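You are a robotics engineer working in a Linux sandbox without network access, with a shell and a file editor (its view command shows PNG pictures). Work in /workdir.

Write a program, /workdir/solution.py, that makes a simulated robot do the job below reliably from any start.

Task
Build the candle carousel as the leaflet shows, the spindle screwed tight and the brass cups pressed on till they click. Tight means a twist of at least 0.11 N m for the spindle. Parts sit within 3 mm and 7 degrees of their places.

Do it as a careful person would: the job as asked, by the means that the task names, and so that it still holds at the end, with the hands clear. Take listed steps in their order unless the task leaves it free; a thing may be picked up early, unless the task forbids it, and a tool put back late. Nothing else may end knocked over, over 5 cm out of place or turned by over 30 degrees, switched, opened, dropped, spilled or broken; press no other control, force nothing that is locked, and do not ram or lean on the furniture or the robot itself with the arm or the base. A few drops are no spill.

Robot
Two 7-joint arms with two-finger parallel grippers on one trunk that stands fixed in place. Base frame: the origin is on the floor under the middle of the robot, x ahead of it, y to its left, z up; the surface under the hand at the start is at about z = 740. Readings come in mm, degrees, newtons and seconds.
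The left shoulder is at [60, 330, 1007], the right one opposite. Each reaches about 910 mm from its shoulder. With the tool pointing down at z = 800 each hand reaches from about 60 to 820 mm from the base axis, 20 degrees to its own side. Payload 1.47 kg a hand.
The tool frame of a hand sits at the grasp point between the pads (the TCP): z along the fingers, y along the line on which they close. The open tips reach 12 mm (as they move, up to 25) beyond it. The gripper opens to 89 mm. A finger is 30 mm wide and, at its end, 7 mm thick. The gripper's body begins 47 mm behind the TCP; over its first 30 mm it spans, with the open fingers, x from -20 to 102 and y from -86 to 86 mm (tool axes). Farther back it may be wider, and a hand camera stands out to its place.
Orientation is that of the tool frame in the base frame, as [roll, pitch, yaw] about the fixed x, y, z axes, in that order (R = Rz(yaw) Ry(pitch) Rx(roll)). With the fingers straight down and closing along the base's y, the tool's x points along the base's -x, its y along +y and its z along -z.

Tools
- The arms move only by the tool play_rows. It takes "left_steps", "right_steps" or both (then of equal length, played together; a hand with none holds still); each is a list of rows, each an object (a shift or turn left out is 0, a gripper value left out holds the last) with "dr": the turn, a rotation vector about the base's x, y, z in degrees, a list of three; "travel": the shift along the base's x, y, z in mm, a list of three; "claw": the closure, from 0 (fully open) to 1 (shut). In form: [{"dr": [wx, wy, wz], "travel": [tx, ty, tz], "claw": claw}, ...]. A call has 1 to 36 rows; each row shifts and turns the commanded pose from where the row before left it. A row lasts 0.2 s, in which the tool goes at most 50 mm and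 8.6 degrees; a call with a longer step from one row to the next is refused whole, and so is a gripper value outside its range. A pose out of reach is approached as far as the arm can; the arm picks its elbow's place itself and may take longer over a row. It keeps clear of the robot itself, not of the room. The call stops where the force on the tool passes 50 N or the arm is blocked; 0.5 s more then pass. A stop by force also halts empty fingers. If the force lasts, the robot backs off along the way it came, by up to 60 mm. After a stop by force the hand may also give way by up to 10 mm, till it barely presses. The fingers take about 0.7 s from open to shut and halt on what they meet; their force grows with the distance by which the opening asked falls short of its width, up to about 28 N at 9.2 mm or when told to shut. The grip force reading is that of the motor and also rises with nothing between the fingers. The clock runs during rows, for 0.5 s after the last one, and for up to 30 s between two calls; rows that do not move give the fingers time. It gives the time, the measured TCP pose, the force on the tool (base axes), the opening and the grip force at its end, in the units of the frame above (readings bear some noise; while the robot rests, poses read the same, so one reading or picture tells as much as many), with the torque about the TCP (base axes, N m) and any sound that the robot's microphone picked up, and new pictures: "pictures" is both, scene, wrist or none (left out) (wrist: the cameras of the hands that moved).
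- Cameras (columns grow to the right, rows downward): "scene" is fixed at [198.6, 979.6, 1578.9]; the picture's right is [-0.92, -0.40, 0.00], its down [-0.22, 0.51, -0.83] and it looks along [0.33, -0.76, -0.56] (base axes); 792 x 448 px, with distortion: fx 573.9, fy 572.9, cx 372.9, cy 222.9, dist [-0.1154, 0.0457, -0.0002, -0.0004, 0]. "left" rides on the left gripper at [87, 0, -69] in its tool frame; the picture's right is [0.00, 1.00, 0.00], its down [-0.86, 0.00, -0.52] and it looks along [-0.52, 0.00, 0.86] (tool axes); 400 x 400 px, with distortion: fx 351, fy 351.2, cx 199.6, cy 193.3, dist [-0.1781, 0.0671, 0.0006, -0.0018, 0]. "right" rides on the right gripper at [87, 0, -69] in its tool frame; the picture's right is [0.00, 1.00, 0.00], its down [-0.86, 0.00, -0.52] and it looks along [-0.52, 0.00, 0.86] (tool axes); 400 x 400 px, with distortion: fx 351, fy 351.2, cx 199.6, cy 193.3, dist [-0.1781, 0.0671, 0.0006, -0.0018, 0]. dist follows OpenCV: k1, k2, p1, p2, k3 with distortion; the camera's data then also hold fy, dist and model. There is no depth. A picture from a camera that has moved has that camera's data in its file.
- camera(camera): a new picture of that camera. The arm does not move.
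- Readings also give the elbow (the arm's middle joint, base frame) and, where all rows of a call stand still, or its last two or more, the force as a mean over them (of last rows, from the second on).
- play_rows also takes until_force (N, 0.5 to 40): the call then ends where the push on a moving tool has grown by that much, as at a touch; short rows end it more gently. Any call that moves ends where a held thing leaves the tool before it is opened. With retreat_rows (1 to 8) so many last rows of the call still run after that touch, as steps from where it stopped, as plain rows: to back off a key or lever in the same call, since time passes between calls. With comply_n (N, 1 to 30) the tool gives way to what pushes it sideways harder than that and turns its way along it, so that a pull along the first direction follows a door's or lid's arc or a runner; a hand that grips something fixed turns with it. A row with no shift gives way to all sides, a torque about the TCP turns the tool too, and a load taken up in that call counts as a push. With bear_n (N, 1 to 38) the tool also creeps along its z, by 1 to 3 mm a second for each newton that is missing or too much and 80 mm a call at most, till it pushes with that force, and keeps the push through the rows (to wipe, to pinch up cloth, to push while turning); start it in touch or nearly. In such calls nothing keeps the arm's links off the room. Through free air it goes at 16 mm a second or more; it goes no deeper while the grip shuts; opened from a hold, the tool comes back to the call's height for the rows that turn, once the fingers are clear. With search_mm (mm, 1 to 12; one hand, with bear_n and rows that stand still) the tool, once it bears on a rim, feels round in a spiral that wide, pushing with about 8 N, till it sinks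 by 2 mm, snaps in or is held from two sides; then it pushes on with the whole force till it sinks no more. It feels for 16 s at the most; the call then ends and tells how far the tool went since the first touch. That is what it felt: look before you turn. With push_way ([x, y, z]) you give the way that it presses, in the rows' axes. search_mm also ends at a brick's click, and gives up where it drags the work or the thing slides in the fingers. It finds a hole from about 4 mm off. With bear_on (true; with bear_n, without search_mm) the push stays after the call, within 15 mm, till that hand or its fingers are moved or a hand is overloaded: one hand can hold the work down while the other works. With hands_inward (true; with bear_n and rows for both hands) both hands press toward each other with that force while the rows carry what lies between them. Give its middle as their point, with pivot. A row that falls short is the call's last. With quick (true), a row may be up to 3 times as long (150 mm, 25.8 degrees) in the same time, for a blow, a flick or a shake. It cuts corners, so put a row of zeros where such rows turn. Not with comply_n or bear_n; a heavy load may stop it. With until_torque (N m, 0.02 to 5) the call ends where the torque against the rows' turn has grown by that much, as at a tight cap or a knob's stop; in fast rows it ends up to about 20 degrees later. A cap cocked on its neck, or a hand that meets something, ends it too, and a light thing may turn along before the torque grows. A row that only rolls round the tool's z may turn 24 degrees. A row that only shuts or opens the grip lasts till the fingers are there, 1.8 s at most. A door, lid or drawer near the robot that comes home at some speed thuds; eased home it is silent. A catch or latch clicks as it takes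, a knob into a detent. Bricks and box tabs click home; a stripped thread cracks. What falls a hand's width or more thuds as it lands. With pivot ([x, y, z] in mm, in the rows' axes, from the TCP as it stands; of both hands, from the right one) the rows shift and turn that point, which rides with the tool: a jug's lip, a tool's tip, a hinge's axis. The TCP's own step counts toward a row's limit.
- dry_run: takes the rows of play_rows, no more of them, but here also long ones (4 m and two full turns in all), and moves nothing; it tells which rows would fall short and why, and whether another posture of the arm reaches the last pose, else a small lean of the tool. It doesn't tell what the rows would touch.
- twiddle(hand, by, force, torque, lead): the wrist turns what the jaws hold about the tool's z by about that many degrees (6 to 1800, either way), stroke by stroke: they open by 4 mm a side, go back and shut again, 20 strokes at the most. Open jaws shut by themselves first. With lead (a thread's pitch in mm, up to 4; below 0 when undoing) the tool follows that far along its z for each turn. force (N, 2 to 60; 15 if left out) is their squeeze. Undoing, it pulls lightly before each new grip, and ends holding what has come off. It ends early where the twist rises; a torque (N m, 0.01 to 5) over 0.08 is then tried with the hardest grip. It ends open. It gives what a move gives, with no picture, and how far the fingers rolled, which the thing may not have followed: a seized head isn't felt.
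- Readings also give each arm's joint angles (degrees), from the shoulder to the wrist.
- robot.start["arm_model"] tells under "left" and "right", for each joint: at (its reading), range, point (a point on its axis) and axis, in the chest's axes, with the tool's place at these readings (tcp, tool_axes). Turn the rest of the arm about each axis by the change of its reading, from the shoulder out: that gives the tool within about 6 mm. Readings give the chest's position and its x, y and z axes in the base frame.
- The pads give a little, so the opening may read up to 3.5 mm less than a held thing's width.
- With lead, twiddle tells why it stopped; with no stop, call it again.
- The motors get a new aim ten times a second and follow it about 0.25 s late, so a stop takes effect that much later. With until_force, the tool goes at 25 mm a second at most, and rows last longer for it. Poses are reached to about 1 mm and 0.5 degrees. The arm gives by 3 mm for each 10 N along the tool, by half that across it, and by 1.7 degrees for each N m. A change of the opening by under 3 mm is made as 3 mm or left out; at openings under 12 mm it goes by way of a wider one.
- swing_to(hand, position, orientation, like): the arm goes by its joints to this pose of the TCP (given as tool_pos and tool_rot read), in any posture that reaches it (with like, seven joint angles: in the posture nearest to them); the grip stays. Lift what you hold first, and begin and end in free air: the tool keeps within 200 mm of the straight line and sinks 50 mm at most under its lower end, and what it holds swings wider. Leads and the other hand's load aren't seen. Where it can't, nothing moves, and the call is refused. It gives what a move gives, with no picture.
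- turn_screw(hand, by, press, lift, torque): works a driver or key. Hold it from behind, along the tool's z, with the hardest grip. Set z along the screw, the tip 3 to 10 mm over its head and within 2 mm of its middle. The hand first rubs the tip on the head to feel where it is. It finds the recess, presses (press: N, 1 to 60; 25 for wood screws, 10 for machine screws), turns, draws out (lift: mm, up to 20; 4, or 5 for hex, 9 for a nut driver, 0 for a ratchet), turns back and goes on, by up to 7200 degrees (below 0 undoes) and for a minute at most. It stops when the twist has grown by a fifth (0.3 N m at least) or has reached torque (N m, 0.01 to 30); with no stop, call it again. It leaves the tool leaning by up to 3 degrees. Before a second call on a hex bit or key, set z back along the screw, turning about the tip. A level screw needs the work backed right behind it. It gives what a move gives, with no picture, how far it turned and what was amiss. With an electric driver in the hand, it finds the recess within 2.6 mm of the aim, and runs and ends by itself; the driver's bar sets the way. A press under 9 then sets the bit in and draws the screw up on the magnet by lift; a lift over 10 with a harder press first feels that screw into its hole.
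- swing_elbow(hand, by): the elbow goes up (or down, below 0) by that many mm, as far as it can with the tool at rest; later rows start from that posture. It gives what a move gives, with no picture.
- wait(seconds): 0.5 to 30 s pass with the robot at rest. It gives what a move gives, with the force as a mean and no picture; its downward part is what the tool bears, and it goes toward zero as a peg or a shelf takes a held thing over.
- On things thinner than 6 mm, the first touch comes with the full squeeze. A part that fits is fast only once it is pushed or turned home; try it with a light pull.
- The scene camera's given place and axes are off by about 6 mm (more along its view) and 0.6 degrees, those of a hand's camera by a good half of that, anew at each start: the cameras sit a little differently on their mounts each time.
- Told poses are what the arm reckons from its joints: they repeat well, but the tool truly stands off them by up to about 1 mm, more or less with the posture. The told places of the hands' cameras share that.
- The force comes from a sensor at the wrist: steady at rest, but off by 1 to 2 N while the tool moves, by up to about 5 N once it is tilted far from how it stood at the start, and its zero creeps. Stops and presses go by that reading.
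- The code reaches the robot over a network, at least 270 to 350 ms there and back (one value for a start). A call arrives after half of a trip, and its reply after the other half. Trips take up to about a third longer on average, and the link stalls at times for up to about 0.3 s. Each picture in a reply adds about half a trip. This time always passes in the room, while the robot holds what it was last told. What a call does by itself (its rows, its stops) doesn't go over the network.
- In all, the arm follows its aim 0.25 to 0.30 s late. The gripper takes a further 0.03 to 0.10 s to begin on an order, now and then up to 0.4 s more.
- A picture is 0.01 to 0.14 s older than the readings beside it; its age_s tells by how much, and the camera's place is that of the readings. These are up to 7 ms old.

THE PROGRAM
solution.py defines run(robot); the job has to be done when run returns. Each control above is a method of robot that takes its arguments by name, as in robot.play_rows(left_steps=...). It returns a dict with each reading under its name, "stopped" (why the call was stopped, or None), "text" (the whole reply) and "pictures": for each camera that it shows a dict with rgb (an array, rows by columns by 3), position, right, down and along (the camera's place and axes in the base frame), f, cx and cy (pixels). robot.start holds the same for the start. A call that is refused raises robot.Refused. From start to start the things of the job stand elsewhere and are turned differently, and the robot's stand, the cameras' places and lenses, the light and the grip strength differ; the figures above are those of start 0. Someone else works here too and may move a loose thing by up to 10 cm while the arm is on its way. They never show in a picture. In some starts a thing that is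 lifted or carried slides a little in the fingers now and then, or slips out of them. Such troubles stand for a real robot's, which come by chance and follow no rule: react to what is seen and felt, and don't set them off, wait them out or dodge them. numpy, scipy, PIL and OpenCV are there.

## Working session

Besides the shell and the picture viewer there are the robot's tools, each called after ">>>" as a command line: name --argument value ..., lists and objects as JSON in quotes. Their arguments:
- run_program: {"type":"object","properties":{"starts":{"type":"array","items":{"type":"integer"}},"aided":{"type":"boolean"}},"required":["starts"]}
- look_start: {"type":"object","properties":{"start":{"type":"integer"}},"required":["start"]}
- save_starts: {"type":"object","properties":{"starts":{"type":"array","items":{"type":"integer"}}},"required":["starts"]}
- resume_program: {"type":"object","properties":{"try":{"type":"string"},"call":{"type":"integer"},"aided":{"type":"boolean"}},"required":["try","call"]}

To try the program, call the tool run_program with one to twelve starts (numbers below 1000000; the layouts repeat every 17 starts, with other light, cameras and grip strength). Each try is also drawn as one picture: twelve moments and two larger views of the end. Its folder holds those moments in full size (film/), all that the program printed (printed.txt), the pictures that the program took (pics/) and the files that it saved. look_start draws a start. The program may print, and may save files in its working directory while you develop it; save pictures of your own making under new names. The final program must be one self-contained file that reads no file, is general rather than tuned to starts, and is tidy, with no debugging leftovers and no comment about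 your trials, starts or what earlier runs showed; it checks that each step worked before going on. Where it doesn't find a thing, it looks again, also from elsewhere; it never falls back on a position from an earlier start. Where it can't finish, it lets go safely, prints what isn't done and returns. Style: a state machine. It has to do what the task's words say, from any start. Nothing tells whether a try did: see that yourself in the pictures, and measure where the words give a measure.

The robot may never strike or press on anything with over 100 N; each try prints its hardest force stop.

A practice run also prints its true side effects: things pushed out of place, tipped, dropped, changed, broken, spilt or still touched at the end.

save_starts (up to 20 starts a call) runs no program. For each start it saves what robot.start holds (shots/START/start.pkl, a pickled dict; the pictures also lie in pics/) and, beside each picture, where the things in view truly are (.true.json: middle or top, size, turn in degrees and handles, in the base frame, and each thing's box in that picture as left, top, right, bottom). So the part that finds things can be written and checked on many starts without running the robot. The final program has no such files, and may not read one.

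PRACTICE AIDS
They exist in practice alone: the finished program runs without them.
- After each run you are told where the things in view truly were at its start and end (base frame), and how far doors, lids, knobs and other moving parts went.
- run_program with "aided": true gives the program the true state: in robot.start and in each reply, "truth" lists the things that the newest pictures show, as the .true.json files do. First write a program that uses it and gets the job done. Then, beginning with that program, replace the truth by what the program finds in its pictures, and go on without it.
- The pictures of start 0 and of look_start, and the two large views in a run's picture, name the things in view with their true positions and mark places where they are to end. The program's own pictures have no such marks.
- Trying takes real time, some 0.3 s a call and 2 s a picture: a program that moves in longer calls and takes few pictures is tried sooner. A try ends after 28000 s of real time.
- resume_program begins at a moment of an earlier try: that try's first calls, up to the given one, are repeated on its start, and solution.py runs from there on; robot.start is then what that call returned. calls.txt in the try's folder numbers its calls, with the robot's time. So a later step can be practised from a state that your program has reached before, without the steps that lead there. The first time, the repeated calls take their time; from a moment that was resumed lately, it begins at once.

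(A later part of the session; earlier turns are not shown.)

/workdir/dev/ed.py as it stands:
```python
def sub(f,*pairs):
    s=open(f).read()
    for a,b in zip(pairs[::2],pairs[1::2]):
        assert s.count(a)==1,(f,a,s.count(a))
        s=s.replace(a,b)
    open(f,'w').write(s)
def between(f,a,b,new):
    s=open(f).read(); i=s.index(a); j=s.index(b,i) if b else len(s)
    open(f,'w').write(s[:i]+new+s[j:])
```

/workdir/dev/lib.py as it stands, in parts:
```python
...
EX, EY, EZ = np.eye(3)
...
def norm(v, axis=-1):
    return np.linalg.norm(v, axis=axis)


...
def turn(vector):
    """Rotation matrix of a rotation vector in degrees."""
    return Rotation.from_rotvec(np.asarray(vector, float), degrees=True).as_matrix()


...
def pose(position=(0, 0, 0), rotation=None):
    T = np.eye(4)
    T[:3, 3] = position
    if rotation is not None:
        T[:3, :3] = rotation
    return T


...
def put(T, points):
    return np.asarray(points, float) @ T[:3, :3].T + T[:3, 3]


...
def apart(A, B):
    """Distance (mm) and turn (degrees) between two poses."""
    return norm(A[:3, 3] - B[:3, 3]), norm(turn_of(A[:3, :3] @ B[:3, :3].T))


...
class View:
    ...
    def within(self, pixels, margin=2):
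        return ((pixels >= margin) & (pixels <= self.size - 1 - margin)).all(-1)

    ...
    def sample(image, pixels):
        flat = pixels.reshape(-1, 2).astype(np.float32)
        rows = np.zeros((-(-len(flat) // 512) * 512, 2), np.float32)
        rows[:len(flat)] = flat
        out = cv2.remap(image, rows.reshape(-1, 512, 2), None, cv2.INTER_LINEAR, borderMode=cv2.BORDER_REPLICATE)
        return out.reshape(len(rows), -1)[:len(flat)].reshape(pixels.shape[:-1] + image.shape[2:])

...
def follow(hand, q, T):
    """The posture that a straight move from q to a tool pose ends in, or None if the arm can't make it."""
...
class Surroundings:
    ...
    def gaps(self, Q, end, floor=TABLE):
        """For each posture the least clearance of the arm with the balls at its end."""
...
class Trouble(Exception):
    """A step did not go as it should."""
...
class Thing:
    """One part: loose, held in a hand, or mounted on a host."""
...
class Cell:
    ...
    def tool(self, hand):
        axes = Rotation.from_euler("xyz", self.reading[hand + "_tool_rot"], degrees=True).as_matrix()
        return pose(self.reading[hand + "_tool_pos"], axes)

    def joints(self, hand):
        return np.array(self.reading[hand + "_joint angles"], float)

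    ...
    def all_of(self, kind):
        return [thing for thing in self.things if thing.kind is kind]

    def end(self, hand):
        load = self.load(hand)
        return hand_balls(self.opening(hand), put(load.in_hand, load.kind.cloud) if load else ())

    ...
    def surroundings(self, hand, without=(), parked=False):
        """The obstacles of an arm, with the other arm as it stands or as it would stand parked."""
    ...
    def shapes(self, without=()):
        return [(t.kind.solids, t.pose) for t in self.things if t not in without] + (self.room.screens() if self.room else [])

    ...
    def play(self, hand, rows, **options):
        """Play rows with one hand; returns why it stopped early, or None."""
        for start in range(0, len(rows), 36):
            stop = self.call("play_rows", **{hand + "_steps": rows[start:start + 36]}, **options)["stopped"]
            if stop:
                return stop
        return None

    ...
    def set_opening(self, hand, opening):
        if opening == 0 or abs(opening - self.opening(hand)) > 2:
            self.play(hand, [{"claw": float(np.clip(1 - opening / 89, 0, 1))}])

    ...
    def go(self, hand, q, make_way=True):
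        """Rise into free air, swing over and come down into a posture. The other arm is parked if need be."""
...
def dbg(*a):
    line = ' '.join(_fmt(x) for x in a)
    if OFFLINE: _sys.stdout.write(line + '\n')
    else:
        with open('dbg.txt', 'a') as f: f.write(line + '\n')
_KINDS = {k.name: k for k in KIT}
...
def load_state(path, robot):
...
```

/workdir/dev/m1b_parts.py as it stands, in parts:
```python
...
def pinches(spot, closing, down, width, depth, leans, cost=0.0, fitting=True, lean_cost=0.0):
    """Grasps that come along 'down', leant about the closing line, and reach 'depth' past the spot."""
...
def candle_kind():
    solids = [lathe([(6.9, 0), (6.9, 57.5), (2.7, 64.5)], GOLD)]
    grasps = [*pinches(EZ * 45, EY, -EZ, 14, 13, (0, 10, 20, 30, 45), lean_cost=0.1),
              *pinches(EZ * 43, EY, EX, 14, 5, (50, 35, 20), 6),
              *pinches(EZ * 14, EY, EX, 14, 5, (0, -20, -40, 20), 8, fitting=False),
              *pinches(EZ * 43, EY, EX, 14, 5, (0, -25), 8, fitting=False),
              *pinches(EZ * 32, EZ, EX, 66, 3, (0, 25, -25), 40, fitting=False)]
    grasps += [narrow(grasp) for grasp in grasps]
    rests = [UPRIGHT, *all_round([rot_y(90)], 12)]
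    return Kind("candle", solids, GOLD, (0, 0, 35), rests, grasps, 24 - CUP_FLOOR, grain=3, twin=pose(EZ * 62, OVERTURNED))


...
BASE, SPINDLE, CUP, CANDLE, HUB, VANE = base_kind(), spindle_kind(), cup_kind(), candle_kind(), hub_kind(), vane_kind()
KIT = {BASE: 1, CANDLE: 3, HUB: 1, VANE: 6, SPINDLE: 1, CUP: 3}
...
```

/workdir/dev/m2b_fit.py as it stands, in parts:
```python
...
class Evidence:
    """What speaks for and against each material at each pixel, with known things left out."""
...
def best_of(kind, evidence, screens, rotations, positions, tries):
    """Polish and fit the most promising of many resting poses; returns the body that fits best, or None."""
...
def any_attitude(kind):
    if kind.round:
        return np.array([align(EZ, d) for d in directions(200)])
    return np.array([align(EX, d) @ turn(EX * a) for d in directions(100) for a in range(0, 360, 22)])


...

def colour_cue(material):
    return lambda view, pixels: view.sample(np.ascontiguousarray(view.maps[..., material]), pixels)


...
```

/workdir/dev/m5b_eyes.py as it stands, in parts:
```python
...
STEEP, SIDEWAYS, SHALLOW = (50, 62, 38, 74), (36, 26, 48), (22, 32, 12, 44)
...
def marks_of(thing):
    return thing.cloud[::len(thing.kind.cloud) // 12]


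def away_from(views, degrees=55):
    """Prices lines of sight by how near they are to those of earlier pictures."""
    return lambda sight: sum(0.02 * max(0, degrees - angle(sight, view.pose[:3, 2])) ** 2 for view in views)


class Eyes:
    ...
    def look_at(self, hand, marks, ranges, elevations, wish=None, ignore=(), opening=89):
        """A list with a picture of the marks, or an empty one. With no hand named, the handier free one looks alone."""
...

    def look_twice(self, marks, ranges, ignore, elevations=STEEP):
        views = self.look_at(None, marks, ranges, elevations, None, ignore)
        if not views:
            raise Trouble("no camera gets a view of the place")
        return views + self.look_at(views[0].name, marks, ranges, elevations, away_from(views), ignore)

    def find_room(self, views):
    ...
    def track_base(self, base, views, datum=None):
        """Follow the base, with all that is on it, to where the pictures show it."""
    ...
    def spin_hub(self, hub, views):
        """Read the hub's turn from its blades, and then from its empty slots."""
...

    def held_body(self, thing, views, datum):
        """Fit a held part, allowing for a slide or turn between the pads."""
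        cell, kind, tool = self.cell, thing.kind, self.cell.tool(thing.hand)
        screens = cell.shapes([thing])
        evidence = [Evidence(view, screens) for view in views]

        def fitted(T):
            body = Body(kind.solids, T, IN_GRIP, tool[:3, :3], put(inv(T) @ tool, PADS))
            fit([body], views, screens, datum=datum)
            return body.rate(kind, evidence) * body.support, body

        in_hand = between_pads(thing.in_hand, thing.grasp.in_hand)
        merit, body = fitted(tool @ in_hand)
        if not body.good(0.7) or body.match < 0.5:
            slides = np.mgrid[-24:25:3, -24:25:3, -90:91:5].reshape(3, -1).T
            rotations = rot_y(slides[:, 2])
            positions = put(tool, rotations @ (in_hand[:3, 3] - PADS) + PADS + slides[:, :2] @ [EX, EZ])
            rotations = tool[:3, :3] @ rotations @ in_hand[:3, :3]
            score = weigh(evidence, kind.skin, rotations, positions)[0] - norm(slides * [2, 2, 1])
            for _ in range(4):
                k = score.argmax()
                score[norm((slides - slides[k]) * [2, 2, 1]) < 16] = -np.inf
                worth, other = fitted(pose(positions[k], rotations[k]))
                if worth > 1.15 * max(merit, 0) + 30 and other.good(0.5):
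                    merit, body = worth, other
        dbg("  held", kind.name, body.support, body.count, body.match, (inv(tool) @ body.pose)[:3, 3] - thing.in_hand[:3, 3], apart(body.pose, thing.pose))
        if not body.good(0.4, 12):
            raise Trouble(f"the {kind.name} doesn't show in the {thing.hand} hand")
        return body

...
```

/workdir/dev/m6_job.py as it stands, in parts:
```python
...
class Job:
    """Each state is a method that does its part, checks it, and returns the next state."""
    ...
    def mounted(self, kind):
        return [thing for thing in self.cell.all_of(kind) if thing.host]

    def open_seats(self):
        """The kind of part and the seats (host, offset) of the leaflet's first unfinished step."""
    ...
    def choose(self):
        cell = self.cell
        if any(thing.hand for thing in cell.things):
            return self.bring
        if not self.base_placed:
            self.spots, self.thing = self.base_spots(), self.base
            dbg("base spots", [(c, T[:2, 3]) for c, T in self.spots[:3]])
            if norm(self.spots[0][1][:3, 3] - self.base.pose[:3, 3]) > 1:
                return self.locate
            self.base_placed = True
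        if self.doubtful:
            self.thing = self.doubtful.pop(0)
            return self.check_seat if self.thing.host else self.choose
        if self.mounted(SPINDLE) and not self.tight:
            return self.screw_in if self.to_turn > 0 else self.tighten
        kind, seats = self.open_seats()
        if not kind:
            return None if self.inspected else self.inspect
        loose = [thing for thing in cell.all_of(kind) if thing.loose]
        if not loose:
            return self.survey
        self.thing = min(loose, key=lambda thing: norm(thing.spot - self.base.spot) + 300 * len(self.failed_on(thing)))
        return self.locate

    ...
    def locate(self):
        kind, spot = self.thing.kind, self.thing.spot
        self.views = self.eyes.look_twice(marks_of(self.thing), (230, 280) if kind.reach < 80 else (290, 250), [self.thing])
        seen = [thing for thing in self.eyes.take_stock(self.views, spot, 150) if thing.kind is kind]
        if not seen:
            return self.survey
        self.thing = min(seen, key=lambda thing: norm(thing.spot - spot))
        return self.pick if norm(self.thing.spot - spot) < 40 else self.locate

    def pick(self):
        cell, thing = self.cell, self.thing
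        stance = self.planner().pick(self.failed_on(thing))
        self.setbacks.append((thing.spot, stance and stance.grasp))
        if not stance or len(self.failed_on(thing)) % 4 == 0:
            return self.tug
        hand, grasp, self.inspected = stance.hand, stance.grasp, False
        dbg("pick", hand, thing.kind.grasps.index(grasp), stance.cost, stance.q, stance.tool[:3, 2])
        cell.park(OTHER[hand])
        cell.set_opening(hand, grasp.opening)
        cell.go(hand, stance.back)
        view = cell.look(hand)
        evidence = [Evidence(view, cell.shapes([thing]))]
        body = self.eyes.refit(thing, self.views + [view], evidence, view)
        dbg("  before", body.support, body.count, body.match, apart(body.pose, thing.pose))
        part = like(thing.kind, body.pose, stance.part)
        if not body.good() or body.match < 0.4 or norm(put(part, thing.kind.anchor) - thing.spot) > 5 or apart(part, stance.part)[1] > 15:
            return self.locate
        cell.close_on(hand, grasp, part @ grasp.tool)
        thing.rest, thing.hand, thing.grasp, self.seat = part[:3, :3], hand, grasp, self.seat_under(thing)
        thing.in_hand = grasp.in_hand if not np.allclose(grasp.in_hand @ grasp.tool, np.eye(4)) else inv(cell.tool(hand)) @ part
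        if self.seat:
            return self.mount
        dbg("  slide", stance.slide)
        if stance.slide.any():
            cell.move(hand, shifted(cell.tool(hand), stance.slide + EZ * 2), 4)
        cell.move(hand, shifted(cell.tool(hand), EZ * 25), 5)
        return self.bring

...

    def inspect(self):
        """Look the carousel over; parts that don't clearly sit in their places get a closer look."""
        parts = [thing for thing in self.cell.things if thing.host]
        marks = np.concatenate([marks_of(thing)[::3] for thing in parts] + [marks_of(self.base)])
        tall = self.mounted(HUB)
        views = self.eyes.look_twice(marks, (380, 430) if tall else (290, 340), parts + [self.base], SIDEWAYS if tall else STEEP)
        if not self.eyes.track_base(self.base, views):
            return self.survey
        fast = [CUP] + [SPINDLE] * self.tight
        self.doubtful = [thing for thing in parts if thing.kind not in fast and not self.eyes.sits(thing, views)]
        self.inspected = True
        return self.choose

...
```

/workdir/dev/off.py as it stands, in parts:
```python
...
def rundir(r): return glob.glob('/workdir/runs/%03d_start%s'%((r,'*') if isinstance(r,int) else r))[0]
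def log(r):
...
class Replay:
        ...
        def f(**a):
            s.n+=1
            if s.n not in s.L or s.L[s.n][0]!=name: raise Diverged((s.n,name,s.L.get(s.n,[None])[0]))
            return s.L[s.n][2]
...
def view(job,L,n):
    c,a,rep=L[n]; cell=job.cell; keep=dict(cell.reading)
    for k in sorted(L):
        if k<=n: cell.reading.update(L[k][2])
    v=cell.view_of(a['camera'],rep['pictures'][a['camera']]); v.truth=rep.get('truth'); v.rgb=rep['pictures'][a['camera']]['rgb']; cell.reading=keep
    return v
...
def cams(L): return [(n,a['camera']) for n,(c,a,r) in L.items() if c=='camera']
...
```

View /workdir/start0/pics/000_scene.png

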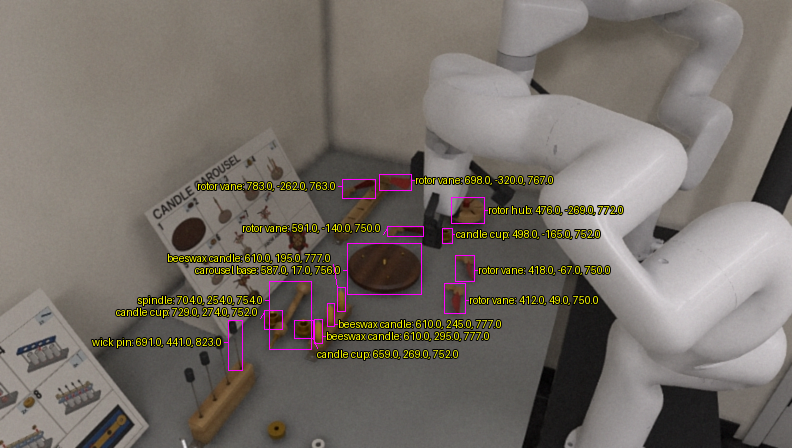

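```bash
cd /workdir/dev; cat > t16.py <<'E'
from off import *
import re
for r in [(18,2),(18,3),(19,4),(19,8),(20,16),(20,5),(20,7),(21,23),(21,27),(21,28)]:
    lines=open(rundir(r)+'/dbg.txt').read().split('\n'); L=log(r)
    for i,l in enumerate(lines):
        if 'Trouble: the' in l and 'slipped' in l:
            n=int([x for x in lines[i:] if x.startswith('== ')][0].split()[3])
            k=max(j for j in L if j<=n and L[j][0]=='play_rows' and any(row.get('claw')==1.0 for key in ('left_steps','right_steps') for row in L[j][1].get(key,[])))
            h='left' if 'left_steps' in L[k][1] else 'right'
            last=max(j for j in L if j<=n); nxt=min([j for j in L if j>last] or [last])
            prev=[x for x in lines[:i] if x.startswith('== ')][-2:]
            base=[t['centre'] for j in L if j<=n+12 for t in L[j][2].get('truth',[]) if 'base' in t['name']][-1:]
            print(r,l[24:34],[p.split()[1] for p in prev],'t since grip %.0f..%.0f'%(L[last][2]['t']-L[k][2]['t'],L[nxt][2]['t']-L[k][2]['t']),np.round(L[k][2][h+'_tool_pos']),np.round(L[last][2][h+'_tool_pos']),np.round(L[nxt][2][h+'_tool_pos']),base)
E
python3 t16.py
```

```text
(18, 2) spindle ha ['bring', 'hand_over'] t since grip 8..11 [779. -46. 774.] [779. -44. 859.] [ 675. -193.  883.] [[370.0, 74.0, 756.0]]
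(18, 3) vane has s ['recover', 'inspect'] t since grip 0..5 [ 473. -182. 1007.] [ 473. -182. 1007.] [ 354. -303. 1100.] [[414.0, 31.0, 756.0]]
(19, 4) vane has s ['bring', 'hand_over'] t since grip 2..7 [ 478. -122.  773.] [ 477. -122.  799.] [ 478. -122.  859.] [[389.0, 106.0, 756.0]]
(19, 8) vane has s ['locate', 'pick'] t since grip 0..3 [ 732. -170.  796.] [ 732. -170.  796.] [ 732. -170.  820.] [[467.0, 105.0, 756.0]]
(20, 16) base has s ['locate', 'pick'] t since grip 0..3 [654.  37. 789.] [654.  37. 789.] [654.  37. 814.] [[654.0, 36.0, 756.0]]
(20, 5) vane has s ['bring', 'hand_over'] t since grip 9..15 [ 315. -119.  773.] [ 449.  -20. 1012.] [638.  28. 948.] [[383.0, 127.0, 756.0]]
(20, 5) vane has s ['pick', 'bring'] t since grip 2..5 [ 729. -219.  794.] [ 729. -219.  820.] [ 729. -219.  864.] [[383.0, 127.0, 756.0]]
(20, 7) cup has sl ['pick', 'bring'] t since grip 2..6 [493.  72. 779.] [492.  72. 804.] [492.  73. 864.] [[391.0, -32.0, 756.0]]
(21, 23) vane has s ['hand_over', 'put_down'] t since grip 15..18 [ 687. -281.  781.] [ 502. -297.  843.] [ 502. -297.  784.] []
(21, 27) vane has s ['pick', 'bring'] t since grip 4..8 [ 774. -170.  798.] [ 774. -169.  869.] [ 624.  -32. 1004.] []
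(21, 27) vane has s ['bring', 'hand_over'] t since grip 2..7 [ 717. -469.  773.] [ 718. -470.  798.] [ 718. -470.  857.] []
(21, 28) cup has sl ['locate', 'pick'] t since grip 0..3 [378.  37. 778.] [378.  37. 778.] [378.  36. 802.] []
(21, 28) vane has s ['bring', 'hand_over'] t since grip 5..7 [ 373. -181.  776.] [ 373. -180.  860.] [ 373. -180.  860.] []
```

```bash
cd /workdir/dev; cat > e.py <<'E'
from ed import *
sub('m2b_fit.py','''def colour_cue(material):''','''def search_aloft(kind, evidence, screens, near):
    """Look for a part that lies in any way on other things above a place, where the pictures agree on its colour."""
    grid = near + np.mgrid[-140:141:5, -140:141:5, -15:270:5].reshape(3, -1).T
    votes = np.zeros(len(grid))
    for item in evidence:
        pixels = item.view.pixels(grid)
        votes += item.view.within(pixels) * (item.view.sample(item.votes, pixels)[:, kind.key] > 0.45)
    rotations = any_attitude(kind)
    spots = np.random.default_rng(2).permutation(grid[votes >= max(2, votes.max())])[:80000 // len(rotations)]
    positions = (spots[:, None] - rotations @ kind.anchor).reshape(-1, 3)
    return best_of(kind, evidence, screens, np.tile(rotations, (len(spots), 1, 1)), positions, 8)


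def colour_cue(material):''')
sub('m5b_eyes.py','''    def held_body(self''','''    def discover_aloft(self, kind, base, views):
        """A new thing of a kind that lies somewhere on the carousel, or None."""
        cell = self.cell
        for hub in cell.all_of(HUB):
            if hub.host:
                self.spin_hub(hub, views)
        body = search_aloft(kind, [Evidence(view, cell.shapes()) for view in views], cell.shapes(), base.spot)
        dbg("  aloft", kind.name, body and (put(body.pose, kind.anchor), body.support, body.count, body.match))
        if not body or body.support + body.match < 1.1:
            return None
        cell.things.append(Thing(kind, body.pose))
        return cell.things[-1]

    def held_body(self''')
sub('m1b_parts.py','''              *pinches(EZ * 32, EZ, EX, 66''','''              *pinches(EZ * 31, EY, EX, 14, 3, (0, 25, -25), 20, fitting=False),
              *pinches(EZ * 32, EZ, EX, 66''')
sub('m6_job.py','''        if not loose:
            return self.survey
''','''        if not loose:
            return self.search_carousel
''',
'''        if not seen:
            return self.survey
''','''        if not seen:
            self.cell.things = [thing for thing in self.cell.things if thing is not self.thing or kind is BASE]
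            return self.search_carousel if norm((spot - self.base.spot)[:2]) < 200 else self.survey
''',
'''    def pick(self):
''','''    def search_carousel(self):
        """Look whether a part that is missing has fallen onto the carousel."""
        cell, kind = self.cell, self.open_seats()[0]
        if not kind or len(cell.all_of(kind)) >= KIT[kind]:
            return self.survey
        self.views = self.look_over(STEEP, 3)
        if not self.eyes.track_base(self.base, self.views):
            return self.survey
        self.thing = self.eyes.discover_aloft(kind, self.base, self.views)
        return self.pick if self.thing else self.survey

    def pick(self):
''',
'''        marks = np.concatenate([marks_of(thing)[::3] for thing in parts] + [marks_of(self.base)])
        tall = self.mounted(HUB)
        views = self.eyes.look_twice(marks, (380, 430) if tall else (290, 340), parts + [self.base], SIDEWAYS if tall else STEEP)
''','''        views = self.look_over(SIDEWAYS if self.mounted(HUB) else STEEP)
''',
'''    def inspect(self):
''','''    def look_over(self, elevations, count=2):
        """Pictures of the whole carousel from several sides."""
        parts = [thing for thing in self.cell.things if thing.host]
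        marks = np.concatenate([marks_of(thing)[::3] for thing in parts] + [marks_of(self.base)])
        ranges = (380, 430) if self.mounted(HUB) else (290, 340)
        return self.eyes.look_round(marks, ranges, parts + [self.base], elevations, count)

    def inspect(self):
''')
sub('m5b_eyes.py','''    def look_twice(self, marks, ranges, ignore, elevations=STEEP):
        views = self.look_at(None, marks, ranges, elevations, None, ignore)
        if not views:
            raise Trouble("no camera gets a view of the place")
        return views + self.look_at(views[0].name, marks, ranges, elevations, away_from(views), ignore)
''','''    def look_round(self, marks, ranges, ignore, elevations=STEEP, count=2):
        """Pictures of the marks from several sides, by the handier hand's camera."""
        views = self.look_at(None, marks, ranges, elevations, None, ignore)
        if not views:
            raise Trouble("no camera gets a view of the place")
        for _ in range(count - 1):
            views += self.look_at(views[0].name, marks, ranges, elevations, away_from(views), ignore)
        return views
''')
s=open('m6_job.py').read().replace('look_twice','look_round'); open('m6_job.py','w').write(s)
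E
python3 e.py; cat > x_drop2.py <<'E'
PATIENCE = 45
_aim = Job.aim
DROPS = []
def aim(self):
    t = self.thing; cell = self.cell; hand = t.hand
    rng = np.random.default_rng(int(cell.robot.start['pictures']['scene']['rgb'].sum()))
    if not DROPS:
        first = ['spindle', 'cup', 'candle', 'hub'][rng.integers(4)]
        DROPS.extend([None, (first, rng.integers(KIT[_KINDS[first]])), ('vane', rng.integers(6))]); dbg('PLAN', DROPS)
    key = (t.kind.name, len(self.mounted(t.kind)))
    if key in DROPS:
        DROPS.remove(key)
        rng = np.random.default_rng(int(abs(t.spot).sum() * 100))
        for k in range(30 * (rng.random() < 0.75)):
            T = cell.tool(hand); T = pose(T[:3, 3] + [rng.uniform(-50, 50), rng.uniform(-50, 50), rng.uniform(10, 60)], turn(rng.normal(0, 10, 3)) @ T[:3, :3])
            q = follow(hand, cell.joints(hand), T)
            if q is not None and cell.surroundings(hand).gaps(q, cell.end(hand))[0] > 10:
                try: cell.go(hand, q)
                except NoWay: continue
                break
        dbg('DROP', t.kind.name, t.spot - self.base.spot, t.pose[:3, 2])
        cell.set_opening(hand, t.grasp.opening + 4); cell.play(hand, [{}] * 3); cell.set_opening(hand, 0)
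    return _aim(self)
Job.aim = aim
E
./build.sh - x_drop2.py; cat > t17.py <<'E'
from off import *
L=log((21,17)); f=sorted(glob.glob(rundir((21,17))+'/state_*_inspect.pkl'))[-1]; n=int(f.split('_')[-2])
job,st=load_state(f,Replay(L,n)); cell=job.cell
ns=[k for k,c in cams(L) if k>n][:2]; views=[view(job,L,k) for k in ns]
job.eyes.track_base(job.base,views)
for kind in (VANE,CANDLE):
    t=[x for x in cell.all_of(kind)][-1]; cell.things.remove(t); t0=time.time()
    r=job.eyes.discover_aloft(kind,job.base,views); print(t.spot, r and r.spot, r and apart(r.pose,t.pose), time.time()-t0)
    if r: cell.things.remove(r)
    cell.things.append(t)
    print(job.eyes.discover_aloft(kind,job.base,views))
E
python3 t17.py
```

```text
2565 lines
  aloft vane ([279.7 217.2 988.2] 0.88 68 0.53)
[281.82234737 211.39859818 990.93046291] [279.67633216 217.15119254 988.19823297] (np.float64(2.4152147909292427), np.float64(4.461305976715495)) 7.749054431915283
  aloft vane None
None
  aloft candle ([348.4 260.8 794.0] 1.00 23 0.37)
[348.94257555 259.55741873 806.38570659] [348.44391993 260.78449136 793.99688855] (np.float64(57.603679534974624), np.float64(178.51765967950413)) 1.0960395336151123
  aloft candle None
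None
```

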